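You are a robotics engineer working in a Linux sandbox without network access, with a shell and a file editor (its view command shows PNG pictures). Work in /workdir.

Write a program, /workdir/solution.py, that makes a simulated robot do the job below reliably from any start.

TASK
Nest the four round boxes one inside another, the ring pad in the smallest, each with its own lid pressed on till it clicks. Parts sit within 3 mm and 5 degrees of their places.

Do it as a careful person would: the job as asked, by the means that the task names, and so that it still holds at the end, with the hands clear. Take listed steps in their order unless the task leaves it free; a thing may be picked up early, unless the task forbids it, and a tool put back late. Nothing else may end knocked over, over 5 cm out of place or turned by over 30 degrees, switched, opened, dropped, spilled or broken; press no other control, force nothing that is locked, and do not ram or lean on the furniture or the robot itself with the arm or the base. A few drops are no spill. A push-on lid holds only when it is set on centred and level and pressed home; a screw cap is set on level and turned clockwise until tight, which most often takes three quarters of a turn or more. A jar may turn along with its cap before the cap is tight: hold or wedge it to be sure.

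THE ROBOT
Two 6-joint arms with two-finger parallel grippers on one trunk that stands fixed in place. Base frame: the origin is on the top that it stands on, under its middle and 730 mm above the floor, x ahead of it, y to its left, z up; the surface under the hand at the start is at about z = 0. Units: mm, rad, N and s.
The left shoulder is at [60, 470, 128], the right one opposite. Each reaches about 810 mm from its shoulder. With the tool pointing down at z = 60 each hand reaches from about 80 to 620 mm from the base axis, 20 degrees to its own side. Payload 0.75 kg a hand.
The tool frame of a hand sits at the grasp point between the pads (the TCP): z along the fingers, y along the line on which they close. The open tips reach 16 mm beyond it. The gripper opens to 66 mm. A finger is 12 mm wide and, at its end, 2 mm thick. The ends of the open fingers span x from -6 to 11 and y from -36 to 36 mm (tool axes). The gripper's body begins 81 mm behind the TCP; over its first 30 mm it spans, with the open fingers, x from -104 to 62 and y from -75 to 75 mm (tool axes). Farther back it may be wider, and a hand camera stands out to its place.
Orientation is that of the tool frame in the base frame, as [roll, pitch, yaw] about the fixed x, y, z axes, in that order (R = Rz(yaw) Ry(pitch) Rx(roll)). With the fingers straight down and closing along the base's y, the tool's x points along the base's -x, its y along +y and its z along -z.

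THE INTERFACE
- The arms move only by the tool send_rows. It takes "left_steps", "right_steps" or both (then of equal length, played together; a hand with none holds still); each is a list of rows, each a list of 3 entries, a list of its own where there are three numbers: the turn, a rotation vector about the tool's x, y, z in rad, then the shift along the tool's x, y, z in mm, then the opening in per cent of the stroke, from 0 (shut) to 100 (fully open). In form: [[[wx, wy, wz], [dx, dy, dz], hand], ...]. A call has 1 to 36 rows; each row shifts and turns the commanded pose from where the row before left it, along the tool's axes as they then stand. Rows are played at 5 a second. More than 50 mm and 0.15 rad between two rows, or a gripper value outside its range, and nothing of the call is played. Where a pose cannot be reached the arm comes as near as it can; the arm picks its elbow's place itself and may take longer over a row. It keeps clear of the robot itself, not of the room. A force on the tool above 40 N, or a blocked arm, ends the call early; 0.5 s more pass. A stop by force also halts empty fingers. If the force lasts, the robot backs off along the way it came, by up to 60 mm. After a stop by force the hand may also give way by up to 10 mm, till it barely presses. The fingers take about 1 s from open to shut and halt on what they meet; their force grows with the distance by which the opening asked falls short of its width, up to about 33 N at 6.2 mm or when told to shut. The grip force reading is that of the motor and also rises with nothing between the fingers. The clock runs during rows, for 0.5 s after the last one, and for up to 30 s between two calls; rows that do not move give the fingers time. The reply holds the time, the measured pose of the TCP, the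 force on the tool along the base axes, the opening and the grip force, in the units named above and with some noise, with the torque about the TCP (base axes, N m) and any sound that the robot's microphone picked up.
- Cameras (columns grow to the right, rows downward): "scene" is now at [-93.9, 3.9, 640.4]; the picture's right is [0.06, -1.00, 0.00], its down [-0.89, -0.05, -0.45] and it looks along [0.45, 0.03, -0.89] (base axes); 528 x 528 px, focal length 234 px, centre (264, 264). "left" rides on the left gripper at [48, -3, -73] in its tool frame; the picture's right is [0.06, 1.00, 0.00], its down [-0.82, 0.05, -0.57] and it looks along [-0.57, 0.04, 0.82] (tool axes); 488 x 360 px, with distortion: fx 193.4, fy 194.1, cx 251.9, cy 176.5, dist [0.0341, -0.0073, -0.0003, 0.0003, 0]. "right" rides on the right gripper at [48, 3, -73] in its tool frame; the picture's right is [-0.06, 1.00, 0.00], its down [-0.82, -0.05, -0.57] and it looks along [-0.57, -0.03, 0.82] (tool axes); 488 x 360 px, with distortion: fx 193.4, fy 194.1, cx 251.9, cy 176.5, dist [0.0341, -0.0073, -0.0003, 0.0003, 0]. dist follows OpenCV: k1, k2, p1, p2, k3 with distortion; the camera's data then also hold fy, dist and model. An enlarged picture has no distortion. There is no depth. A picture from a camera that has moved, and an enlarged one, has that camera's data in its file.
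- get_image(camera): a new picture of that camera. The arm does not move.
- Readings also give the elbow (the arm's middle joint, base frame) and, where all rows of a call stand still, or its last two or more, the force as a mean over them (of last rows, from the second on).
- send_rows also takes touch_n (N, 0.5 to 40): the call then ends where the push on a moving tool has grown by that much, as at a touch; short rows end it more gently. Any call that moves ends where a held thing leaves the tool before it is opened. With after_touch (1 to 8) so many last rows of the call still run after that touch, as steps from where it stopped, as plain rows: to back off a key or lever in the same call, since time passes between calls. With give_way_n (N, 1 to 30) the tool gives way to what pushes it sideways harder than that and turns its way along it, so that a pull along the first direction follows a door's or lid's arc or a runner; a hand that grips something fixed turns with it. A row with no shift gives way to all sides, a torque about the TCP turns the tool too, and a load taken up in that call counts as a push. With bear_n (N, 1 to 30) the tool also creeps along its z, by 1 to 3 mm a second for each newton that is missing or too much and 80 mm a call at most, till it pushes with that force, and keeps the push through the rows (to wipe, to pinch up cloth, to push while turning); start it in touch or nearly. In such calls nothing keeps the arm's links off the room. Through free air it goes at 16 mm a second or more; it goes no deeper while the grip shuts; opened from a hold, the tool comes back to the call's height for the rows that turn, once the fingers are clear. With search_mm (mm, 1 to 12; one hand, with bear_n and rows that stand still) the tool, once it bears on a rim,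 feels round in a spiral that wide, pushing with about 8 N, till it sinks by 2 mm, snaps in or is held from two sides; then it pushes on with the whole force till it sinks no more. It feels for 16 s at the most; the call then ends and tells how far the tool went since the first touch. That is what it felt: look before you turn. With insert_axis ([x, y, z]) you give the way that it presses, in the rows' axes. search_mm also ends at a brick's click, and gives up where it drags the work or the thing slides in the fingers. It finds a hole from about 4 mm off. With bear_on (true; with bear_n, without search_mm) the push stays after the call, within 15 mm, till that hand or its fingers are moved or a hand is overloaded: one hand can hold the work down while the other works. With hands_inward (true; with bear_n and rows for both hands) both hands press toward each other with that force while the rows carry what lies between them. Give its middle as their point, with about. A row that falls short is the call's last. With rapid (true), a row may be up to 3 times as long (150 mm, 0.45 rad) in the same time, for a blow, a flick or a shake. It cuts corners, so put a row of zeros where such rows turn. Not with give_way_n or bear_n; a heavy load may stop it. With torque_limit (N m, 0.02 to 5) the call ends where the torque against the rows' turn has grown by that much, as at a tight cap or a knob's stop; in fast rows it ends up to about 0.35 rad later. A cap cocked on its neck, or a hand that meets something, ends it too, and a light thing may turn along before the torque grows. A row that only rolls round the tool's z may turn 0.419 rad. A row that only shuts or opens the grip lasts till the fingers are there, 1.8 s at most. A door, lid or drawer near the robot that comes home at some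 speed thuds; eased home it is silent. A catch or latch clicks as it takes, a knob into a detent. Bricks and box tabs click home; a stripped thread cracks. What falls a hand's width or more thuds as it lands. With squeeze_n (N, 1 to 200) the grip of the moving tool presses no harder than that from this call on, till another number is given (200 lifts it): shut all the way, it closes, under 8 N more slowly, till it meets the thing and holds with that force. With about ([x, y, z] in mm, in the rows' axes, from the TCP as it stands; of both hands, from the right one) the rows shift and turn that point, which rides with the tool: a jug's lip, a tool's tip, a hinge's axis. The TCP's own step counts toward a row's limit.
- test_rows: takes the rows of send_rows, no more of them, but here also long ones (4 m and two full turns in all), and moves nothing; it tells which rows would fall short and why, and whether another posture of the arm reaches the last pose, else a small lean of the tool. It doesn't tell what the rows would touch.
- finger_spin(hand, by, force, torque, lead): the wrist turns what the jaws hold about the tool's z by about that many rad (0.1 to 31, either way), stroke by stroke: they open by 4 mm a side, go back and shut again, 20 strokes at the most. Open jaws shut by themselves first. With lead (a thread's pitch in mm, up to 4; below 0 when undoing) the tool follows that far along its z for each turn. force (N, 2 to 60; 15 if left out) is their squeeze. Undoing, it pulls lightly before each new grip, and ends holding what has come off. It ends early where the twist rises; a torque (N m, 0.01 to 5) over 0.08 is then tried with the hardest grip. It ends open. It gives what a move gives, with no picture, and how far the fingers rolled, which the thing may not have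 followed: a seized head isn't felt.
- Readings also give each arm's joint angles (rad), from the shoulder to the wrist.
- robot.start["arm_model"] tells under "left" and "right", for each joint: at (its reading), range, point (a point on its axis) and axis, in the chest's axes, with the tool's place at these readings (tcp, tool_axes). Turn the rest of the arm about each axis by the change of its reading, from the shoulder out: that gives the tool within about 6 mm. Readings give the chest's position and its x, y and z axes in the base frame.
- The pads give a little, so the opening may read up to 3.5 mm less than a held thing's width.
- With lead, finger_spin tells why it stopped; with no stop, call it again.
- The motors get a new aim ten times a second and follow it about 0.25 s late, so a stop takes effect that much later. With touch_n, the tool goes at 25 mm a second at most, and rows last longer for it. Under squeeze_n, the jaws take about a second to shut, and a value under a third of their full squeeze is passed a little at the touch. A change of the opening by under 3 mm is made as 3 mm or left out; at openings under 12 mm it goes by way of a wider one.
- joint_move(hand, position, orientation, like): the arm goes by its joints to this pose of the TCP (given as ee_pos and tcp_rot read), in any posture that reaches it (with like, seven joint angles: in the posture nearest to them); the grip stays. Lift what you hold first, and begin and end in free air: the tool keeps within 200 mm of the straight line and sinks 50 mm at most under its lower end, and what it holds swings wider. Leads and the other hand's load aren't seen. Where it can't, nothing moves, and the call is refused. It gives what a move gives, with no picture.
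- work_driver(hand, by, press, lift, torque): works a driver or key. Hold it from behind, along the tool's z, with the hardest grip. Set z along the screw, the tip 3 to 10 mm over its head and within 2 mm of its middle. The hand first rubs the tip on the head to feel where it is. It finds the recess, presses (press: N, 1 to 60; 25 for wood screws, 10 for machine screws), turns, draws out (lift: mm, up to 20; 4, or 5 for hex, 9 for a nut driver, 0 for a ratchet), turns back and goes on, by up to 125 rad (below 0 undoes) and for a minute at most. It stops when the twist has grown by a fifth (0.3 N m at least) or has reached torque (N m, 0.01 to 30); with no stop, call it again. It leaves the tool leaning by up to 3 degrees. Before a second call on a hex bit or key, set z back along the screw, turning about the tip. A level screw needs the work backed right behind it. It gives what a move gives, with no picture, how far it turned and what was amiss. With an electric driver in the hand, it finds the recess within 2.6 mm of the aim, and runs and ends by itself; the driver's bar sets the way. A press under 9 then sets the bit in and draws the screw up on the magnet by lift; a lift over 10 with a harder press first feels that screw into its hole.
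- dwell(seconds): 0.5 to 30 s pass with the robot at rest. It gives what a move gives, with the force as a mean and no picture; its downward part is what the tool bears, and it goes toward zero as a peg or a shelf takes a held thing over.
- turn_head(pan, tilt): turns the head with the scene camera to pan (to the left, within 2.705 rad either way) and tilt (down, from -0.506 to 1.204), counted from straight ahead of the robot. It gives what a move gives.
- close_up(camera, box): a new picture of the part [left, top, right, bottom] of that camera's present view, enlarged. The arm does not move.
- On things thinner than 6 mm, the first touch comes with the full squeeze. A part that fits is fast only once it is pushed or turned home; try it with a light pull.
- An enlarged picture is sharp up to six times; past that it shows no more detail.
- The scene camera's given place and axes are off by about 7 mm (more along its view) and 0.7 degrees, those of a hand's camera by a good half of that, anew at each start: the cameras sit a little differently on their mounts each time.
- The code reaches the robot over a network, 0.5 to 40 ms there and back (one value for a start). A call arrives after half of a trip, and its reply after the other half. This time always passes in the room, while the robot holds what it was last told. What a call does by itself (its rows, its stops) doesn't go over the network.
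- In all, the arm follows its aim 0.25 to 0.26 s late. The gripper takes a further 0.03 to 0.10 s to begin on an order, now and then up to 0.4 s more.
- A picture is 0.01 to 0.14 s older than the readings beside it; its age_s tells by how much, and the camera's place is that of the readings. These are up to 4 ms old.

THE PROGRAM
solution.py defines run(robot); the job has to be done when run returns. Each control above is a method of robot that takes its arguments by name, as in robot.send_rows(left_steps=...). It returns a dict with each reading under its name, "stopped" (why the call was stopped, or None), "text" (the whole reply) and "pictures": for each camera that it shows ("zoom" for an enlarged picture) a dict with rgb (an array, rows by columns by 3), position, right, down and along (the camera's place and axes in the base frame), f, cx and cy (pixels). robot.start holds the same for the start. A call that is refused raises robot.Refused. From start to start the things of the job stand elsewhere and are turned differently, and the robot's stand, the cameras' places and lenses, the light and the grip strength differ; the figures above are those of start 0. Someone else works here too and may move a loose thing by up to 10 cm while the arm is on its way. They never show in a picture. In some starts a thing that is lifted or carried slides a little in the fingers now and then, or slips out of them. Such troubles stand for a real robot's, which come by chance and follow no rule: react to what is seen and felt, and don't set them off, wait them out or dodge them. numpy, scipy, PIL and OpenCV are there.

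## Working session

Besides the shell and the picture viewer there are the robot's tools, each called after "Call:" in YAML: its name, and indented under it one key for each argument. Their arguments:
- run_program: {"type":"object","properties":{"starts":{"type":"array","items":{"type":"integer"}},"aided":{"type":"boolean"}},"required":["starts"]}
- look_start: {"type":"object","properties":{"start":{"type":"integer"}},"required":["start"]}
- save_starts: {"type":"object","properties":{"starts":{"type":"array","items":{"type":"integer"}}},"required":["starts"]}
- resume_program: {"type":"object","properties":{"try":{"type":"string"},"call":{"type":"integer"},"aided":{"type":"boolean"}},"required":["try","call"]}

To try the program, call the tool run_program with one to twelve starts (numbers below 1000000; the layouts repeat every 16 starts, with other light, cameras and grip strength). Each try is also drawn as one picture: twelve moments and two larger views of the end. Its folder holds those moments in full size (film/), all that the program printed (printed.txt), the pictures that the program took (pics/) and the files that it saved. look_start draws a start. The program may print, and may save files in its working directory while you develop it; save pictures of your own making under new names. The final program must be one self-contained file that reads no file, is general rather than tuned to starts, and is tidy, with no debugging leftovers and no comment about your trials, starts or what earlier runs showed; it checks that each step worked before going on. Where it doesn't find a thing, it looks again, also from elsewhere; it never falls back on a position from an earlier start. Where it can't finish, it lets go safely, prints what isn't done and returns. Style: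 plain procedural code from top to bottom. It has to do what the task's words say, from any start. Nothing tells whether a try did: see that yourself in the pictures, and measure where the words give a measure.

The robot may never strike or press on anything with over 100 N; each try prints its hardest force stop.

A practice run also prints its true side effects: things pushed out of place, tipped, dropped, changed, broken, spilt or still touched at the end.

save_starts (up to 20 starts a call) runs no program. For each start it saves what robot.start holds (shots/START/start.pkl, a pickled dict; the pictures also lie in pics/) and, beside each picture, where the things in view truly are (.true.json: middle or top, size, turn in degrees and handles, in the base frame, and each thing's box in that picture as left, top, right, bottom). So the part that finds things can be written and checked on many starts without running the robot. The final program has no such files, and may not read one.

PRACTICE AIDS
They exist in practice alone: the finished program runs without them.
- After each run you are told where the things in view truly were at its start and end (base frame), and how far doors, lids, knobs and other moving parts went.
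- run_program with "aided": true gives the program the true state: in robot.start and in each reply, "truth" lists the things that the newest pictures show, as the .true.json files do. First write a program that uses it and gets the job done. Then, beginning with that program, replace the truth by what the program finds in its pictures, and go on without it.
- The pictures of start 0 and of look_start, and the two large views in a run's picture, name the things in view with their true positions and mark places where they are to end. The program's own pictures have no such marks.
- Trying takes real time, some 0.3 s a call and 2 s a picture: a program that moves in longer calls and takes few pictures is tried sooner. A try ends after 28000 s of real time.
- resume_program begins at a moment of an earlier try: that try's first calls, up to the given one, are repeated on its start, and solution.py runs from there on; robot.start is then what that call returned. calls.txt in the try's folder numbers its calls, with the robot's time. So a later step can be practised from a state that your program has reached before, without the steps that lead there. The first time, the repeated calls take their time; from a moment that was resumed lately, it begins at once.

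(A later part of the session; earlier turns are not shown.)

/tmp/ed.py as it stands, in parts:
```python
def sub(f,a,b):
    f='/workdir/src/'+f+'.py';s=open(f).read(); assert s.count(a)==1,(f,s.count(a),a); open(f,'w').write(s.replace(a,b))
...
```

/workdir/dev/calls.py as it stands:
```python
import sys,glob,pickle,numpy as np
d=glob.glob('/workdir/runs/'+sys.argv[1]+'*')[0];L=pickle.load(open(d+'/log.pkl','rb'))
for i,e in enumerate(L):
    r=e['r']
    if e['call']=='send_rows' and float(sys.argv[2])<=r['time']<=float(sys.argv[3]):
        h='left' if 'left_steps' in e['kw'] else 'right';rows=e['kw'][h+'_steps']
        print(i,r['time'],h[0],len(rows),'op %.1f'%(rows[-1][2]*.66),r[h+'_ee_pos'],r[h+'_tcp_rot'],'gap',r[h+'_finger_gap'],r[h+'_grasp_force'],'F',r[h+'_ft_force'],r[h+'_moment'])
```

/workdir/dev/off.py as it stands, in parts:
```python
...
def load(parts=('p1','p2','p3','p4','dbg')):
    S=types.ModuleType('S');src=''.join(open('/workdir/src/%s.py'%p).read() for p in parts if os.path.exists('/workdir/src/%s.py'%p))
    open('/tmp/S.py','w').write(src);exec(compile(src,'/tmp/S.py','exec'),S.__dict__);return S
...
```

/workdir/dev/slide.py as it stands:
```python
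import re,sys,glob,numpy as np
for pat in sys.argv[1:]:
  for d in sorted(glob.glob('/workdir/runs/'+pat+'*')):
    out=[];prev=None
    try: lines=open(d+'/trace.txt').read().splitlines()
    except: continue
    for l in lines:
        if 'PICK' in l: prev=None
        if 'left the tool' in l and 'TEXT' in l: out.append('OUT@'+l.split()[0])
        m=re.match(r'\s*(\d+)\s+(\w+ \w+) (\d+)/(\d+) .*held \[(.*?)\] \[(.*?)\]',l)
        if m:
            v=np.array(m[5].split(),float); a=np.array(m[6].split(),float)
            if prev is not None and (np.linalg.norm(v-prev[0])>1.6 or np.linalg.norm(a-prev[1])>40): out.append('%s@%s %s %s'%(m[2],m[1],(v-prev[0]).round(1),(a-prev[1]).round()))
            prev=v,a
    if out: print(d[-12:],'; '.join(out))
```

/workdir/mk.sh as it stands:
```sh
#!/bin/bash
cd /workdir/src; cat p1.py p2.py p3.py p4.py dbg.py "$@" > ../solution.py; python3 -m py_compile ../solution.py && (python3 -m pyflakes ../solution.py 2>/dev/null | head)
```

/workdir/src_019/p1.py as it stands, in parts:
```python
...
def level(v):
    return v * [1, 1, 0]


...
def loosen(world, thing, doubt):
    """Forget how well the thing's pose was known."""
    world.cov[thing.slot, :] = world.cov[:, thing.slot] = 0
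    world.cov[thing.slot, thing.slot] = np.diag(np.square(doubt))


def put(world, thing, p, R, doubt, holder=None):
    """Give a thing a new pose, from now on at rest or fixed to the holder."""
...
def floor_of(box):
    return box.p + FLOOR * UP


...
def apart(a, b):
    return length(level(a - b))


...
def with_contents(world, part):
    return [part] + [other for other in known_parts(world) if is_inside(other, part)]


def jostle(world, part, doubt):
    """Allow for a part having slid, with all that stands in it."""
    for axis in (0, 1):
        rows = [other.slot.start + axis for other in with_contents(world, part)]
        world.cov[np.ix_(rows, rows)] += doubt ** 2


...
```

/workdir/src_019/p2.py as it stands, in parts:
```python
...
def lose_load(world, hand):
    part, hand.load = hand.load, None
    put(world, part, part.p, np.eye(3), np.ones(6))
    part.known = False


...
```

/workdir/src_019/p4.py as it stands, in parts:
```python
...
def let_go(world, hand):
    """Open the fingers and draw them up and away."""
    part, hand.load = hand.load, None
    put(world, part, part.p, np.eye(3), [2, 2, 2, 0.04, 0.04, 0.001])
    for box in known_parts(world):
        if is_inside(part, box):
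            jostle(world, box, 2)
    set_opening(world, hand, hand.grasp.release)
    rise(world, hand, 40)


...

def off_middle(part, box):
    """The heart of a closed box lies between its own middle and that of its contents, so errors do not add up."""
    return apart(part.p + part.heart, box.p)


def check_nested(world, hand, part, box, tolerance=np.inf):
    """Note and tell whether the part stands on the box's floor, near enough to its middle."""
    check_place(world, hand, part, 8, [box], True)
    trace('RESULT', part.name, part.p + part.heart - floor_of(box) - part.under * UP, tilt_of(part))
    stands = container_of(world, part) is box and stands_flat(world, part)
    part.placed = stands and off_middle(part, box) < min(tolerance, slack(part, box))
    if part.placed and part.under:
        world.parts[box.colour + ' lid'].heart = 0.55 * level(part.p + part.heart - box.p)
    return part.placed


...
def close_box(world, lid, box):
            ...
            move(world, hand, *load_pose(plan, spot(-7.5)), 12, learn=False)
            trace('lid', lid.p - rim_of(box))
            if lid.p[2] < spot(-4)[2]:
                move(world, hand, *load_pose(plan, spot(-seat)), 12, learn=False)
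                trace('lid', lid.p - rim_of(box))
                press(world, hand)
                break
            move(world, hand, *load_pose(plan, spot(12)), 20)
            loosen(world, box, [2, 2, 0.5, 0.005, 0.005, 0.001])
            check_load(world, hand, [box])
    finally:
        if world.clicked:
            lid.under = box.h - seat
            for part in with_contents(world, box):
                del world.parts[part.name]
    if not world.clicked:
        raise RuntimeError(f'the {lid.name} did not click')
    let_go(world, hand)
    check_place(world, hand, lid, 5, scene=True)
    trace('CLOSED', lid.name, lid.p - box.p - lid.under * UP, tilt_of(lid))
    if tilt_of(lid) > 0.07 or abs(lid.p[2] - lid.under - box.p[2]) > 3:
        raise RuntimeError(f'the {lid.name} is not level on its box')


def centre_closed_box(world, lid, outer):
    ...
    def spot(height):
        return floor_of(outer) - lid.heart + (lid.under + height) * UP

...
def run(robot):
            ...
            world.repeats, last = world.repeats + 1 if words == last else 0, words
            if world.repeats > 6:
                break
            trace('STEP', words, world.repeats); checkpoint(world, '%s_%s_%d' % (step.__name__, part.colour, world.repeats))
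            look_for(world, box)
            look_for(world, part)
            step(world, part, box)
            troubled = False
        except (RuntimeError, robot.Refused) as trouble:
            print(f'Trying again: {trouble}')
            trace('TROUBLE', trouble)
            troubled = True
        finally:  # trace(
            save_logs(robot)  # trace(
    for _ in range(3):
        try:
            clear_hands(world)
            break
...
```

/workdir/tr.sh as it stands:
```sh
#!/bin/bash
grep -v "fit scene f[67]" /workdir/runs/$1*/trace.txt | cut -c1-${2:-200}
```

```bash
cd /workdir; ./tr.sh 021_start118 170 | grep -v "   fit" | awk '$1>=500 && $1<=650' | grep -v " move " | cut -c1-150; cat > dev/tru2.py <<'E'
import pickle,sys,glob,numpy as np
np.set_printoptions(precision=0,suppress=True,linewidth=200)
L=pickle.load(open('/workdir/runs/'+sys.argv[1]+'/log.pkl','rb'))
now=0;prev=None
for l in L:
    now=l['r'].get('time',now)
    if not l['r'].get('pictures') or not float(sys.argv[2])<now<float(sys.argv[3]): continue
    T={t['name']:t for t in l['r'].get('truth') or []}
    s=' '.join('%s %s'%(n[:2]+n.split()[-1][0],np.array(T[n]['centre'])) for n in ('purple round box','yellow round box','pink round box','teal round box') if n in T)
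    if s!=prev: print(round(now),s)
    prev=s
E
python3 dev/tru2.py 021_start118 500 700
```

```text
  501    yellow lid 146/172 [311.13   6.84  77.82] axis [-3.  0.] held [ 2.44  0.06 20.14] [-84.  -4.]
  501    yellow box 27/35 [314.67   7.13  15.  ] axis [-0. -0.]
  503    yellow lid 141/169 [314.43   7.4   67.51] axis [ 1. -0.] held [ 2.4   0.04 20.14] [-85.  -5.]
  503    yellow box 24/31 [314.63   7.07  15.  ] axis [-0. -0.]
  506 lid [-0.35  0.72 -8.39]
  509 lid [ -0.25  -0.15 -13.21]
  510 press 3.000 [314.89   6.24  71.06] [ 1.4 -2.9  1.1] False
  511 press 5.500 [314.89   6.34  71.16] [  6.6 -12.3   7.1] False
  512 press 8.000 [314.91   6.36  71.06] [ 3.5 -5.5  5.3] False
  513 press 10.500 [314.81   6.67  70.76] [  9.4 -17.3  11.1] False
  514 press 13.000 [314.71   6.77  70.86] [ 4.4 -7.5  9.2] False
  516    TEXT 319 None ['heard: snap']
  516 press 15.500 [314.81   7.27  69.86] [ 0.1 -0.6  7.8] True
  522    dz yellow lid -0.519 0.001
  522    yellow lid 165/181 [314.4    7.57  50.13] axis [-0. -0.]
  522 CLOSED yellow lid [-0.23  0.51 -0.07] 0.000
  522 STEP the yellow box in the middle of the pink one 0
  522 CHECKPOINT centre_closed_box_yellow_0 call 326
  522 PICK yellow lid left lean 0.087 side 0 bearings -1.068 -1.085 cost 0.071
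  525    yellow lid 99/105 [314.59   7.5   50.17] axis [ 0. -0.]
  528    yellow lid 89/95 [314.49   7.46  50.18] axis [ 0. -0.]
  532 gap 14.300 of 16.000
  534    yellow lid 119/137 [315.39   6.99  56.15] axis [-7.  7.] held [ 0.94 -0.09 20.8 ] [-79.  -0.]
  534    pink box 220/246 [305.74   3.82  12.02] axis [0. 0.]
  565    yellow lid 144/163 [306.42   4.73  50.19] axis [-0. -0.]
  565    pink box 266/284 [306.38   3.1   12.01] axis [ 0. -0.]
  565 RESULT yellow lid [-0.15  0.98 -0.03] 0.000
  565 STEP the lid on the pink box 0
  565 CHECKPOINT close_box_pink_0 call 354
  565 PICK pink lid right lean 0.087 side 0 bearings 0.591 1.091 cost 0.930
  575    pink lid 88/89 [ 351.17 -274.7     9.01] axis [-0. -0.]
  578    pink lid 76/77 [ 351.04 -274.73    9.01] axis [-0. -0.]
  582 gap 14.300 of 16.000
  585    pink lid 184/195 [ 352.19 -275.98   37.85] axis [5. 3.] held [ 3.28 -0.41 23.86] [-94.  -0.]
  591    pink lid 153/177 [302.2    2.86 118.48] axis [-4. -3.] held [ 3.54 -0.19 23.98] [-89.   2.]
  591    pink box 70/71 [306.37   3.08  12.  ] axis [-0. -0.]
  594    pink lid 133/147 [302.39   2.51  97.86] axis [1. 4.] held [ 3.65 -0.19 23.85] [-89.   3.]
  594    pink box 19/21 [306.32   3.1   12.  ] axis [-0. -0.]
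  596    pink lid 135/146 [305.82   2.87  87.08] axis [0. 2.] held [ 3.55 -0.17 23.71] [-89.   4.]
  596    pink box 14/18 [306.27   3.07  12.  ] axis [-0. -0.]
  599 lid [-0.22 -0.92 -8.15]
  601 lid [  0.29   0.45 -16.  ]
  603 press 3.000 [307.26   5.14  91.96] [ 4.4 10.5  8.1] False
  604 press 5.500 [307.17   5.06  91.82] [ 9.1 19.4 10.4] False
  605 press 8.000 [307.06   4.96  92.  ] [2.1 3.1 5.6] False
  606 press 10.500 [306.92   4.88  91.91] [2.3 3.9 6.4] False
  607 press 13.000 [306.82   4.74  91.81] [ 4.   8.7 10.1] False
  608 press 15.500 [306.85   4.61  91.88] [ -4.5 -10.1   4.3] False
  609 press 18.000 [306.74   4.51  91.88] [-2.6 -5.2  7.2] False
  611    TEXT 383 None ['heard: snap']
  611 press 20.500 [306.73   4.37  90.99] [-5.2 -9.3  6. ] True
  616    pink lid 154/165 [306.45   3.44  67.11] axis [-0. -0.]
  616 CLOSED pink lid [ 0.18  0.37 -0.05] 0.000
  616 STEP the pink box in the middle of the teal one 0
  616 CHECKPOINT centre_closed_box_pink_0 call 390
  616 PICK pink lid right lean 0.087 side 0 bearings 1.091 1.109 cost 0.197
  619    pink lid 91/91 [306.45   3.37  67.12] axis [ 0. -0.]
  622    pink lid 67/77 [306.65   3.42  67.14] axis [ 0. -0.]
  626 gap 14.300 of 16.000
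  628    pink lid 123/129 [306.85   2.54  72.94] axis [-4.  3.] held [ 2.56 -0.12 22.04] [-82.   2.]
  628    teal box 241/247 [296.1    4.38   8.99] axis [ 0. -0.]
  642    pink lid 155/161 [296.61   4.08  67.15] axis [-0. -0.]
  642    teal box 272/272 [296.08   4.38   8.99] axis [ 0. -0.]
  642 RESULT pink lid [0.44 0.25 0.01] 0.000
  642 STEP the lid on the teal box 0
  642 CHECKPOINT close_box_teal_0 call 410
  642 PICK teal lid left lean 0.087 side 0 bearings -0.791 -1.102 cost 0.919
501 pub [313.   7.  31.] yeb [314.   8.  40.] pib [305.   4.  48.] teb [295.   5.  57.]
522 pub [313.   7.  31.] yeb [313.   8.  40.] pib [305.   5.  48.] teb [295.   5.  57.]
534 pub [314.   7.  37.] yeb [314.   8.  46.] pib [305.   5.  48.] teb [295.   5.  57.]
565 pub [305.   5.  31.] yeb [305.   6.  40.] pib [305.   4.  48.] teb [295.   5.  57.]
616 pub [306.   5.  31.] yeb [306.   6.  39.] pib [306.   4.  48.] teb [295.   5.  57.]
628 pub [306.   4.  37.] yeb [306.   5.  45.] pib [306.   3.  54.] teb [295.   5.  57.]
642 pub [296.   6.  31.] yeb [296.   7.  39.] pib [296.   5.  48.] teb [295.   5.  57.]
693 pub [295.   7.  31.] yeb [295.   8.  39.] pib [295.   6.  48.] teb [294.   6.  57.]
```

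```bash
cd /workdir; cat > dev/tru3.py <<'E'
import pickle,sys,glob,numpy as np
np.set_printoptions(precision=0,suppress=True,linewidth=200)
N=['ring pad','purple round box','yellow round box','pink round box']
H=dict(zip(N,N[1:]+['teal round box']))
for pat in sys.argv[1:]:
  for d in sorted(glob.glob('/workdir/runs/'+pat+'*')):
    L=pickle.load(open(d+'/log.pkl','rb'))
    first=None;last=None
    for l in L:
        if not l['r'].get('pictures'): continue
        T={t['name']:t for t in l['r'].get('truth') or []}
        if first is None and 'teal round box' in T: first=np.array(T['teal round box']['centre'][:2])
        if all(n in T for n in N+['teal round box']): last=T
    c=lambda n:np.array(last[n]['centre'][:2])
    print(d[-12:],'to teal',[round(float(np.linalg.norm(c(n)-c('teal round box'))),1) for n in N],'to host',[round(float(np.linalg.norm(c(n)-c(H[n]))),1) for n in N],'drift',c('teal round box')-first,'z',[last[n]['centre'][2] for n in N],'tilt',max(t['tilt'] for t in last.values()), 'lids',[last.get(k+' round lid',{}).get('centre',[0,0,0])[2] for k in ('purple','yellow','pink','teal')])
E
python3 dev/tru3.py 020 021 | sed 's/\.0//g'
```

```text
020_start101 to teal [0, 0, 0, 1] to host [0, 0, 1, 1] drift [1. 2.] z [31, 31, 39, 48] tilt 0 lids [47, 66, 84, 103]
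020_start102 to teal [1, 1.4, 1.4, 1] to host [1, 0, 1, 1] drift [0. 0.] z [31, 31, 39, 48] tilt 0 lids [47, 66, 84, 103]
020_start103 to teal [1, 1, 0, 1] to host [0, 1, 1, 1] drift [-1. -1.] z [31, 31, 39, 48] tilt 0 lids [0, 66, 84, 103]
020_start104 to teal [1.4, 1, 0, 0] to host [1, 1, 0, 0] drift [0. 2.] z [31, 31, 39, 48] tilt 0 lids [47, 66, 84, 103]
020_start105 to teal [1.4, 0, 1, 0] to host [1.4, 1, 1, 0] drift [1. 0.] z [31, 31, 39, 48] tilt 0 lids [47, 66, 84, 103]
020_start106 to teal [2.8, 1.4, 1, 1.4] to host [1.4, 1, 1, 1.4] drift [1. 0.] z [31, 31, 39, 48] tilt 0 lids [47, 66, 84, 103]
020_start107 to teal [0, 0, 1.4, 1] to host [0, 1.4, 1, 1] drift [3. 3.] z [31, 31, 39, 48] tilt 0 lids [47, 66, 84, 103]
020_start108 to teal [1, 0, 1, 0] to host [1, 1, 1, 0] drift [3. 0.] z [31, 31, 39, 48] tilt 0 lids [47, 66, 84, 103]
020_start109 to teal [1.4, 1, 1, 1.4] to host [1, 0, 1, 1.4] drift [3. 1.] z [31, 31, 39, 48] tilt 0 lids [47, 66, 84, 103]
020_start110 to teal [1, 0, 1, 0] to host [1, 1, 1, 0] drift [0. 0.] z [31, 31, 39, 48] tilt 0 lids [47, 66, 84, 103]
020_start111 to teal [1.4, 1, 0, 0] to host [1, 1, 0, 0] drift [0. 3.] z [31, 31, 39, 48] tilt 0 lids [47, 66, 84, 103]
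020_start112 to teal [1, 1, 1, 0] to host [0, 1.4, 1, 0] drift [0. 1.] z [31, 31, 39, 48] tilt 0 lids [47, 66, 84, 103]
021_start113 to teal [1.4, 1.4, 0, 0] to host [0, 1.4, 0, 0] drift [0. 0.] z [31, 31, 39, 48] tilt 0 lids [47, 66, 84, 103]
021_start114 to teal [1, 0, 0, 0] to host [1, 0, 0, 0] drift [0. 2.] z [31, 31, 39, 48] tilt 0 lids [47, 66, 84, 103]
021_start115 to teal [0, 1, 0, 0] to host [1, 1, 0, 0] drift [0. 0.] z [31, 31, 39, 48] tilt 0 lids [47, 66, 84, 103]
021_start116 to teal [2.2, 1, 1, 0] to host [1.4, 0, 1, 0] drift [0. 1.] z [31, 31, 39, 48] tilt 0 lids [47, 66, 84, 103]
021_start117 to teal [0, 1.4, 1, 0] to host [1.4, 1, 1, 0] drift [0. 1.] z [31, 31, 39, 48] tilt 0 lids [47, 66, 84, 103]
021_start118 to teal [0, 1.4, 2.2, 1] to host [1.4, 1, 2, 1] drift [-1.  1.] z [31, 31, 39, 48] tilt 0 lids [47, 66, 84, 103]
021_start119 to teal [1.4, 0, 0, 1] to host [1.4, 0, 1, 1] drift [-1. -4.] z [31, 31, 39, 48] tilt 0 lids [0, 66, 84, 103]
021_start120 to teal [2.2, 1.4, 1, 1] to host [1, 1, 0, 1] drift [1. 0.] z [31, 31, 39, 48] tilt 0 lids [47, 66, 84, 103]
```

```bash
cd /workdir; cat dev/ed.py; python3 - <<'E'
import sys; sys.path.insert(0,'dev')
from ed import *
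sub('p4',"""    if part.placed and part.under:
        world.parts[box.colour + ' lid'].heart = 0.55 * level(part.p + part.heart - box.p)
""","")
sub('p4',"""            loosen(world, box, [2, 2, 0.5, 0.005, 0.005, 0.001])
""","""            jostle(world, box, 2)
""")
sub('p4',"""            lid.under = box.h - seat
            for part in with_contents(world, box):
                del world.parts[part.name]
""","""            lid.under = box.h - seat
            for part in with_contents(world, box):
                if part.kind != 'box':
                    lid.heart = 0.55 * level(heart_of(part) - box.p) @ lid.R
                del world.parts[part.name]
""")
sub('p4','''def off_middle(part, box):
    """The heart of a closed box lies between its own middle and that of its contents, so errors do not add up."""
    return apart(part.p + part.heart, box.p)
''','''def heart_of(part):
    """A closed box is centred by a point between its own middle and that of its contents, so errors do not add up."""
    return part.p + part.R @ part.heart


def off_middle(part, box):
    return apart(heart_of(part), box.p)
''')
sub('p4',"part.p + part.heart - floor_of(box)","heart_of(part) - floor_of(box)")
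sub('p4',"floor_of(outer) - lid.heart + (lid.under","floor_of(outer) - lid.R @ lid.heart + (lid.under")
sub('p4',"""    part, hand.load = hand.load, None
    put(world, part, part.p, np.eye(3), [2, 2, 2, 0.04, 0.04, 0.001])
""","""    part, hand.load = hand.load, None
    part.heart = level(part.R @ part.heart)
    put(world, part, part.p, np.eye(3), [2, 2, 2, 0.04, 0.04, 0.001])
""")
E
grep -n "heart" src/p*.py
```

```text
def sub(f,a,b):
    f='/workdir/src/'+f+'.py';s=open(f).read(); assert s.count(a)==1,(f,s.count(a),a); open(f,'w').write(s.replace(a,b))
def between(f,a,b,new):
    f='/workdir/src/'+f+'.py';s=open(f).read();i=s.index(a);j=s.index(b,i);open(f,'w').write(s[:i]+new+s[j:])
src/p1.py:217:                  placed=False, heart=np.zeros(3), not_at=[], holder=None, base=np.eye(3),
src/p4.py:82:    part.heart = level(part.R @ part.heart)
src/p4.py:135:def heart_of(part):
src/p4.py:137:    return part.p + part.R @ part.heart
src/p4.py:141:    return apart(heart_of(part), box.p)
src/p4.py:147:    trace('RESULT', part.name, heart_of(part) - floor_of(box) - part.under * UP, tilt_of(part))
src/p4.py:258:                    lid.heart = 0.55 * level(heart_of(part) - box.p) @ lid.R
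src/p4.py:272:        return floor_of(outer) - lid.R @ lid.heart + (lid.under + height) * UP
```

```bash
cd /workdir; cp src_019/p4.py src/p4.py; python3 - <<'E'
import sys; sys.path.insert(0,'dev')
from ed import *
sub('p4',"        except (RuntimeError, robot.Refused) as trouble:\n            print(f'Trying","        except Exception as trouble:\n            print(f'Trying")
sub('p4',"        except (RuntimeError, robot.Refused) as trouble:\n            print(f'While","        except Exception as trouble:\n            print(f'While")
E
./mk.sh && python3 -c "import solution; print('ok')"
```

```text
ok
```

Call:
run_program:
  starts: [2001,2002,2003,2004,2005,2006,2007,2008,2009,2010,2011,2012]
  aided: true

```text
start 2001: the program ran to its end; ended at 439 s after 307 calls; force stops 0; side effects: none; picture: runs/022_start2001/film.png
truly, at the start (base frame, mm): pink round box middle [147.0, -266.0, 45.0], turned -121.0 degrees; yellow round box middle [440.0, 147.0, 34.0], turned 15.0 degrees; purple round box middle [143.0, -8.0, 22.0], turned -97.0 degrees; ring pad middle [169.0, 77.0, 20.0], turned 113.0 degrees; teal round lid middle [223.0, 299.0, 28.0], turned 69.0 degrees; pink round lid middle [393.0, -229.0, 26.0], turned 81.0 degrees; yellow round lid middle [412.0, 284.0, 25.0], turned 29.0 degrees; purple round lid middle [446.0, -8.0, 23.0], turned 94.0 degrees; teal round box middle [295.0, 5.0, 57.0], turned -90.0 degrees; round box board middle [295.0, 5.0, 5.0], turned 90.0 degrees
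truly, at the end (base frame, mm): teal round lid middle [295.0, 2.0, 103.0], turned 53.0 degrees

start 2002: the program ran to its end; ended at 582 s after 385 calls; force stops 0; side effects: none; picture: runs/022_start2002/film.png
truly, at the start (base frame, mm): pink round box middle [249.0, -391.0, 43.0], turned 157.0 degrees; yellow round box middle [486.0, 102.0, 34.0], turned 10.0 degrees; purple round box middle [204.0, -128.0, 22.0], turned 159.0 degrees; ring pad middle [237.0, 45.0, 20.0], turned 89.0 degrees; teal round lid middle [289.0, 256.0, 28.0], turned -72.0 degrees; pink round lid middle [484.0, -298.0, 26.0], turned -35.0 degrees; yellow round lid middle [480.0, 264.0, 23.0], turned -47.0 degrees; purple round lid middle [306.0, -182.0, 23.0], turned -19.0 degrees; teal round box middle [345.0, -45.0, 57.0], turned -90.0 degrees; round box board middle [345.0, -45.0, 5.0], turned 90.0 degrees
truly, at the end (base frame, mm): teal round lid middle [344.0, -43.0, 103.0], turned -89.0 degrees; teal round box middle [344.0, -43.0, 57.0], turned -90.0 degrees; round box board middle [345.0, -45.0, 5.0], turned 90.0 degrees
Trying again: the pink box is not where it should be

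start 2003: the program ran to its end; ended at 513 s after 346 calls; force stops 0; side effects: none; picture: runs/022_start2003/film.png
truly, at the start (base frame, mm): pink round box middle [136.0, -297.0, 45.0], turned 104.0 degrees; yellow round box middle [459.0, 117.0, 33.0], turned 103.0 degrees; purple round box middle [196.0, -159.0, 22.0], turned -119.0 degrees; ring pad middle [183.0, 91.0, 20.0], turned 167.0 degrees; teal round lid middle [233.0, 240.0, 28.0], turned -90.0 degrees; pink round lid middle [400.0, -288.0, 26.0], turned 35.0 degrees; yellow round lid middle [429.0, 346.0, 21.0], turned 129.0 degrees; purple round lid middle [432.0, 8.0, 23.0], turned 28.0 degrees; teal round box middle [295.0, 5.0, 57.0], turned -90.0 degrees; round box board middle [295.0, 5.0, 5.0], turned 90.0 degrees
truly, at the end (base frame, mm): teal round lid middle [295.0, 5.0, 103.0], turned -100.0 degrees

start 2004: the program ran to its end; ended at 522 s after 351 calls; force stops 0; side effects: none; picture: runs/022_start2004/film.png
truly, at the start (base frame, mm): pink round box middle [173.0, -255.0, 45.0], turned 161.0 degrees; yellow round box middle [449.0, 114.0, 34.0], turned 92.0 degrees; purple round box middle [151.0, -38.0, 22.0], turned 177.0 degrees; ring pad middle [149.0, 58.0, 20.0], turned 69.0 degrees; teal round lid middle [233.0, 240.0, 28.0], turned -90.0 degrees; pink round lid middle [387.0, -182.0, 26.0], turned 103.0 degrees; yellow round lid middle [393.0, 354.0, 22.0], turned 113.0 degrees; purple round lid middle [366.0, -337.0, 20.0], turned -168.0 degrees; teal round box middle [295.0, 5.0, 57.0], turned -90.0 degrees; round box board middle [295.0, 5.0, 5.0], turned 90.0 degrees
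truly, at the end (base frame, mm): teal round lid middle [296.0, 7.0, 103.0], turned -106.0 degrees
Trying again: the left arm was stopped: stopped in row 11 (left hand): the held thing left the tool; the commanded pose is now the measured one

start 2005: the program ran to its end; ended at 453 s after 318 calls; force stops 0; side effects: none; picture: runs/022_start2005/film.png
truly, at the start (base frame, mm): pink round box middle [170.0, -280.0, 45.0], turned -28.0 degrees; yellow round box middle [390.0, 170.0, 34.0], turned -90.0 degrees; purple round box middle [190.0, -120.0, 22.0], turned -90.0 degrees; ring pad middle [147.0, -23.0, 20.0], turned 41.0 degrees; teal round lid middle [219.0, 325.0, 28.0], turned 31.0 degrees; pink round lid middle [392.0, -256.0, 26.0], turned -48.0 degrees; yellow round lid middle [426.0, 288.0, 25.0], turned 28.0 degrees; purple round lid middle [405.0, -105.0, 23.0], turned -90.0 degrees; teal round box middle [295.0, 5.0, 57.0], turned -90.0 degrees; round box board middle [295.0, 5.0, 5.0], turned 90.0 degrees
truly, at the end (base frame, mm): teal round lid middle [295.0, 5.0, 103.0], turned 10.0 degrees

start 2006: the program ran to its end; ended at 481 s after 334 calls; force stops 0; side effects: none; picture: runs/022_start2006/film.png
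truly, at the start (base frame, mm): pink round box middle [184.0, -282.0, 45.0], turned 88.0 degrees; yellow round box middle [450.0, 141.0, 34.0], turned 77.0 degrees; purple round box middle [159.0, -158.0, 22.0], turned 40.0 degrees; ring pad middle [175.0, 23.0, 20.0], turned 5.0 degrees; teal round lid middle [223.0, 302.0, 28.0], turned -56.0 degrees; pink round lid middle [353.0, -273.0, 26.0], turned 5.0 degrees; yellow round lid middle [441.0, 296.0, 25.0], turned 149.0 degrees; purple round lid middle [435.0, -95.0, 23.0], turned 74.0 degrees; teal round box middle [295.0, 5.0, 57.0], turned -90.0 degrees; round box board middle [295.0, 5.0, 5.0], turned 90.0 degrees
truly, at the end (base frame, mm): teal round lid middle [294.0, 6.0, 103.0], turned -74.0 degrees

start 2007: the program ran to its end; ended at 492 s after 325 calls; force stops 0; side effects: none; picture: runs/022_start2007/film.png
truly, at the start (base frame, mm): pink round box middle [246.0, -269.0, 45.0], turned -157.0 degrees; yellow round box middle [479.0, 212.0, 34.0], turned -131.0 degrees; purple round box middle [206.0, 89.0, 22.0], turned 124.0 degrees; ring pad middle [230.0, -9.0, 20.0], turned 103.0 degrees; teal round lid middle [280.0, 344.0, 28.0], turned -42.0 degrees; pink round lid middle [432.0, -281.0, 25.0], turned 139.0 degrees; yellow round lid middle [486.0, 356.0, 23.0], turned -148.0 degrees; purple round lid middle [480.0, 79.0, 23.0], turned 104.0 degrees; teal round box middle [345.0, 55.0, 57.0], turned -90.0 degrees; round box board middle [345.0, 55.0, 5.0], turned 90.0 degrees
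truly, at the end (base frame, mm): teal round lid middle [345.0, 53.0, 103.0], turned -69.0 degrees; teal round box middle [345.0, 53.0, 57.0], turned -92.0 degrees; round box board middle [345.0, 55.0, 5.0], turned 90.0 degrees

start 2008: the program ran to its end; ended at 512 s after 340 calls; force stops 0; side effects: none; picture: runs/022_start2008/film.png
truly, at the start (base frame, mm): pink round box middle [172.0, -287.0, 44.0], turned 177.0 degrees; yellow round box middle [460.0, 138.0, 34.0], turned -161.0 degrees; purple round box middle [219.0, -97.0, 22.0], turned -28.0 degrees; ring pad middle [230.0, -13.0, 20.0], turned -103.0 degrees; teal round lid middle [278.0, 210.0, 28.0], turned 81.0 degrees; pink round lid middle [334.0, -379.0, 26.0], turned -13.0 degrees; yellow round lid middle [467.0, 262.0, 25.0], turned -69.0 degrees; purple round lid middle [503.0, -159.0, 23.0], turned 27.0 degrees; teal round box middle [345.0, -45.0, 57.0], turned -90.0 degrees; round box board middle [345.0, -45.0, 5.0], turned 90.0 degrees
truly, at the end (base frame, mm): teal round lid middle [345.0, -44.0, 103.0], turned 71.0 degrees; teal round box middle [345.0, -44.0, 57.0], turned -90.0 degrees; round box board middle [345.0, -45.0, 5.0], turned 90.0 degrees

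start 2009: the program ran to its end; ended at 475 s after 321 calls; force stops 0; side effects: none; picture: runs/022_start2009/film.png
truly, at the start (base frame, mm): pink round box middle [204.0, -212.0, 45.0], turned 162.0 degrees; yellow round box middle [486.0, 155.0, 34.0], turned -7.0 degrees; purple round box middle [201.0, -93.0, 22.0], turned -114.0 degrees; ring pad middle [212.0, 9.0, 20.0], turned 126.0 degrees; teal round lid middle [270.0, 321.0, 28.0], turned -61.0 degrees; pink round lid middle [448.0, -273.0, 26.0], turned -54.0 degrees; yellow round lid middle [493.0, 330.0, 21.0], turned -35.0 degrees; purple round lid middle [495.0, -4.0, 23.0], turned -151.0 degrees; teal round box middle [345.0, 5.0, 57.0], turned -90.0 degrees; round box board middle [345.0, 5.0, 5.0], turned 90.0 degrees
truly, at the end (base frame, mm): teal round lid middle [345.0, 5.0, 103.0], turned -84.0 degrees

start 2010: the program ran to its end; ended at 478 s after 326 calls; force stops 0; side effects: none; picture: runs/022_start2010/film.png
truly, at the start (base frame, mm): pink round box middle [202.0, -271.0, 45.0], turned -104.0 degrees; yellow round box middle [420.0, 203.0, 34.0], turned 170.0 degrees; purple round box middle [160.0, 37.0, 22.0], turned -93.0 degrees; ring pad middle [170.0, 110.0, 20.0], turned -90.0 degrees; teal round lid middle [233.0, 240.0, 28.0], turned -90.0 degrees; pink round lid middle [373.0, -277.0, 26.0], turned -74.0 degrees; yellow round lid middle [403.0, 331.0, 25.0], turned -128.0 degrees; purple round lid middle [413.0, -57.0, 23.0], turned 2.0 degrees; teal round box middle [295.0, 5.0, 57.0], turned -90.0 degrees; round box board middle [295.0, 5.0, 5.0], turned 90.0 degrees
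truly, at the end (base frame, mm): teal round lid middle [296.0, 6.0, 103.0], turned -100.0 degrees

start 2011: the program ran to its end; ended at 556 s after 361 calls; force stops 0; side effects: none; picture: runs/022_start2011/film.png
truly, at the start (base frame, mm): pink round box middle [213.0, -243.0, 45.0], turned -172.0 degrees; yellow round box middle [471.0, 153.0, 34.0], turned -4.0 degrees; purple round box middle [201.0, -62.0, 22.0], turned -113.0 degrees; ring pad middle [205.0, 10.0, 20.0], turned 138.0 degrees; teal round lid middle [268.0, 142.0, 28.0], turned -173.0 degrees; pink round lid middle [415.0, -232.0, 26.0], turned 21.0 degrees; yellow round lid middle [432.0, 289.0, 24.0], turned 4.0 degrees; purple round lid middle [497.0, -91.0, 23.0], turned 58.0 degrees; teal round box middle [345.0, -45.0, 57.0], turned -90.0 degrees; round box board middle [345.0, -45.0, 5.0], turned 90.0 degrees
truly, at the end (base frame, mm): teal round lid middle [345.0, -45.0, 103.0], turned -176.0 degrees; teal round box middle [345.0, -45.0, 57.0], turned -90.0 degrees; round box board middle [345.0, -45.0, 5.0], turned 90.0 degrees

start 2012: the program ran to its end; ended at 506 s after 340 calls; force stops 0; side effects: none; picture: runs/022_start2012/film.png
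truly, at the start (base frame, mm): pink round box middle [171.0, -289.0, 45.0], turned -91.0 degrees; yellow round box middle [438.0, 137.0, 34.0], turned -176.0 degrees; purple round box middle [155.0, -62.0, 22.0], turned -47.0 degrees; ring pad middle [170.0, 110.0, 20.0], turned -90.0 degrees; teal round lid middle [220.0, 304.0, 28.0], turned 39.0 degrees; pink round lid middle [430.0, -297.0, 24.0], turned 83.0 degrees; yellow round lid middle [450.0, 303.0, 23.0], turned 23.0 degrees; purple round lid middle [460.0, 38.0, 22.0], turned -144.0 degrees; teal round box middle [295.0, 5.0, 57.0], turned -90.0 degrees; round box board middle [295.0, 5.0, 5.0], turned 90.0 degrees
truly, at the end (base frame, mm): teal round lid middle [295.0, 6.0, 103.0], turned 21.0 degrees
```

```bash
cd /workdir; python3 dev/tru3.py 022 | sed 's/\.0//g; s/z \[31, 31, 39, 48\] tilt 0 lids \[47, 66, 84, 103\]/OK/'; python3 dev/slide.py 022; ./tr.sh 022_start2004 170 | grep -v "   fit" | grep -B6 -A8 "TEXT.*left the tool" | cut -c1-150; for d in runs/022*; do echo -n "$(basename $d | cut -c10-) "; grep -E "TROUBLE|MISSED|thud|STEP.* [2-9]$" $d/trace.txt | sed -E 's/ +/ /g' | cut -c1-60 | tr '\n' '|'; echo; done
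```

```text
22_start2001 to teal [2, 2, 1.4, 1.4] to host [0, 1.4, 0, 1.4] drift [ 0. -3.] OK
22_start2002 to teal [1, 1, 1.4, 1] to host [1.4, 1, 1, 1] drift [-1.  2.] OK
22_start2003 to teal [1, 1, 0, 0] to host [0, 1, 0, 0] drift [0. 0.] OK
22_start2004 to teal [0, 0, 1, 1] to host [0, 1, 1.4, 1] drift [1. 2.] OK
22_start2005 to teal [1, 1, 1, 1.4] to host [0, 1.4, 2.2, 1.4] drift [0. 0.] OK
22_start2006 to teal [1.4, 1, 0, 1] to host [1, 1, 1, 1] drift [-1.  1.] OK
22_start2007 to teal [2.2, 1, 0, 0] to host [2, 1, 0, 0] drift [ 0. -2.] OK
22_start2008 to teal [1, 1, 1, 0] to host [0, 0, 1, 0] drift [0. 1.] OK
22_start2009 to teal [1, 1, 1, 0] to host [0, 0, 1, 0] drift [0. 0.] OK
22_start2010 to teal [1, 1, 0, 0] to host [1.4, 1, 0, 0] drift [1. 1.] OK
22_start2011 to teal [1.4, 0, 0, 1.4] to host [1.4, 0, 1.4, 1.4] drift [0. 0.] OK
22_start2012 to teal [2.2, 1, 1, 1] to host [1.4, 0, 0, 1] drift [0. 1.] OK
22_start2004 pink lid@366 [0.8 0.1 2.6] [-2.  8.]; pink lid@368 [0.2 0.  3.5] [1. 7.]; OUT@460
22_start2008 purple lid@94 [-0.7 -0.  -0.7] [40.  1.]
22_start2010 purple lid@106 [-0.9 -0.  -0.7] [43.  0.]
22_start2012 teal lid@472 [ 0.1 -0.   3. ] [-4.  2.]
  451    move l [240.1 234.6  61.9] short [ 0.2  0.9 -0.4] [-3.1  0.8  0.3  0.8  2.1 -1.9] F [-2.7  2.5 -1.9] st 314
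  451    teal lid 60/62 [239.96 235.64   8.99] axis [ 0. -0.]
  453    move l [240.3 234.6  35.3] short [-0.3  1.  -0.6] [ 0.1  0.2  2.1 -2.6  0.7  2.1] F [ 1.  -2.3  0.5] st 302
  455 gap 14.200 of 16.000
  457    move l [239.4 234.9  62.8] short [ 0.8 -0.2  2.3] [-2.3 -7.9  0.4  0.9 -1.5 -5.9] F [ 2.6 -5.8 -1.7] st 316
  457    teal lid 149/173 [238.38 236.98  36.45] axis [2. 4.] held [ 4.28  0.36 26.14] [-79.   4.]
  460    TEXT 310 stopped in row 11 (left hand): the held thing left the tool; the commanded pose is now the measured one ['stopped in row 11 (left ha
  460 TROUBLE the left arm was stopped: stopped in row 11 (left hand): the held thing left the tool; the commanded pose is now the measured one
  466    move l [329.8 452.7 187.9] short [ 0.2 -1.4 -3.9] [ 13.7   9.3   4.6 -11.2  -3.9  18.4] F [ 1.4 -1.4 -1.1] st 384
  468 STEP the lid on the teal box 1
  468 CHECKPOINT close_box_teal_1 call 316
  468 PICK teal lid left lean 0.087 side 0 bearings -0.905 -1.097 cost 0.965
  473    move l [243.6 239.8  96. ] short [-1.9 -1.3 -1.3] [ 6.   4.   0.5  2.6 -0.9  8.8] F [ 1.5 -0.2  1.4] st 330
  473    teal lid 71/71 [242.77 237.69   8.99] axis [-0.  0.]
  476    move l [244.2 237.4  63.1] short [-1.4  0.3 -1.4] [ 4.3  1.1  4.  -2.3 -2.   7. ] F [-3.4  3.3 -1.2] st 314
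2001  432 MISSED teal lid 31 89|
2002  120 TROUBLE the pink box is not where it should be|
2003 
2004  460 TROUBLE the left arm was stopped: stopped in row 11 (le|
2005 
2006 
2007 
2008 
2009 
2010 
2011 
2012 
```

```bash
cd /workdir; python3 dev/calls.py 022_start2004 456 461 | cut -c1-250; sed -n 1,40p dev/replay.py | head -60; python3 dev/replay.py 022_start2001 430 440 | tail -12
```

```text
307 457.3 l 10 op 0.0 [241.2, 248.3, 75.5] [3.105, 0.028, 2.197] gap 14.4 33.4 F [2.6, -5.8, -1.7] [0.3, 0.09, -0.04]
310 460.4 l 31 op 0.0 [241.1, 248.0, 162.5] [3.103, 0.025, 2.204] gap 0.0 23.7 F [-0.5, 0.9, 0.4] [-0.12, 0.04, 0.01]
"""replay.py RUN t0 t1 [own] : rerun a try's program on its logged replies and draw the fits between two times"""
from off import *
d=glob.glob('/workdir/runs/'+sys.argv[1]+'*')[0];t0,t1=float(sys.argv[2]),float(sys.argv[3])
src=open('/workdir/solution.py' if 'own' in sys.argv else d+'/solution.py').read()
S=types.ModuleType('S');open('/tmp/S.py','w').write(src);exec(compile(src,'/tmp/S.py','exec'),S.__dict__)
L=loadlog(d);k=[0]
class Done(BaseException): pass
def call(name):
    def f(**kw):
        k[0]+=1
        if k[0]>=len(L) or L[k[0]]['r'].get('time',0)>t1+.5: raise Done
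        e=L[k[0]];assert e['call']==name,(k[0],name,e['call'])
        r=dict(e['r']);r['pictures']={c:pic(d,k[0],c) for c in e['r']['pictures']} if name in('get_image','close_up') else {}
        return r
    return f
robot=types.SimpleNamespace(start=start_of(d,L),Refused=KeyError,**{n:call(n) for n in ('send_rows','test_rows','get_image','close_up','joint_move','dwell','turn_head')})
ims=[]
def draw(world,views,parts,found,step):
    if S.CLOCK[0]>=t0-.5:
        for v in views:
            im=overlay(S,world,v,found,step,k=1.3 if v.eye.name!='scene' else .9);cv2.putText(im,'%.0f'%S.CLOCK[0],(5,20),0,.6,(0,255,255),2)
            c=np.zeros((476,636,3),np.uint8);c[:im.shape[0],:im.shape[1]]=im[:476,:636];ims.append(c)
S.DRAW[0]=draw;S.save_logs=lambda r:None;S.checkpoint=lambda w,n:None
os.chdir('/tmp')
try: S.run(robot)
except Done: pass
except AssertionError as e: print("diverged",e)
print('\n'.join(l[:200] for l in S.TRACE if float(l[:5])>=t0-.5 and 'move' not in l))
ims=ims[:6]
while len(ims)%2: ims.append(ims[0]*0)
cv2.imwrite('/tmp/m.png',np.vstack([np.hstack(ims[i:i+2]) for i in range(0,len(ims),2)]))
  432    dz teal lid -1.196 0.013
  432    teal lid 121/131 [290.63  -1.36  85.01] axis [1. 0.]
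  432 CLOSED teal lid [ 0.13 -0.19 -0.09] 0.001
  432    fit scene f705 tel:31/89
  432    fit scene f705 
  432 MISSED teal lid 31 89
  432    fit scene f705 tel:6/23
  432    fit scene f705 tel:9/23
  432    fit scene f705 tel:3/64
  432    fit scene f705 tel:2/68
  432    fit scene f705 tel:0/66
  432    fit scene f705 tel:0/66
```

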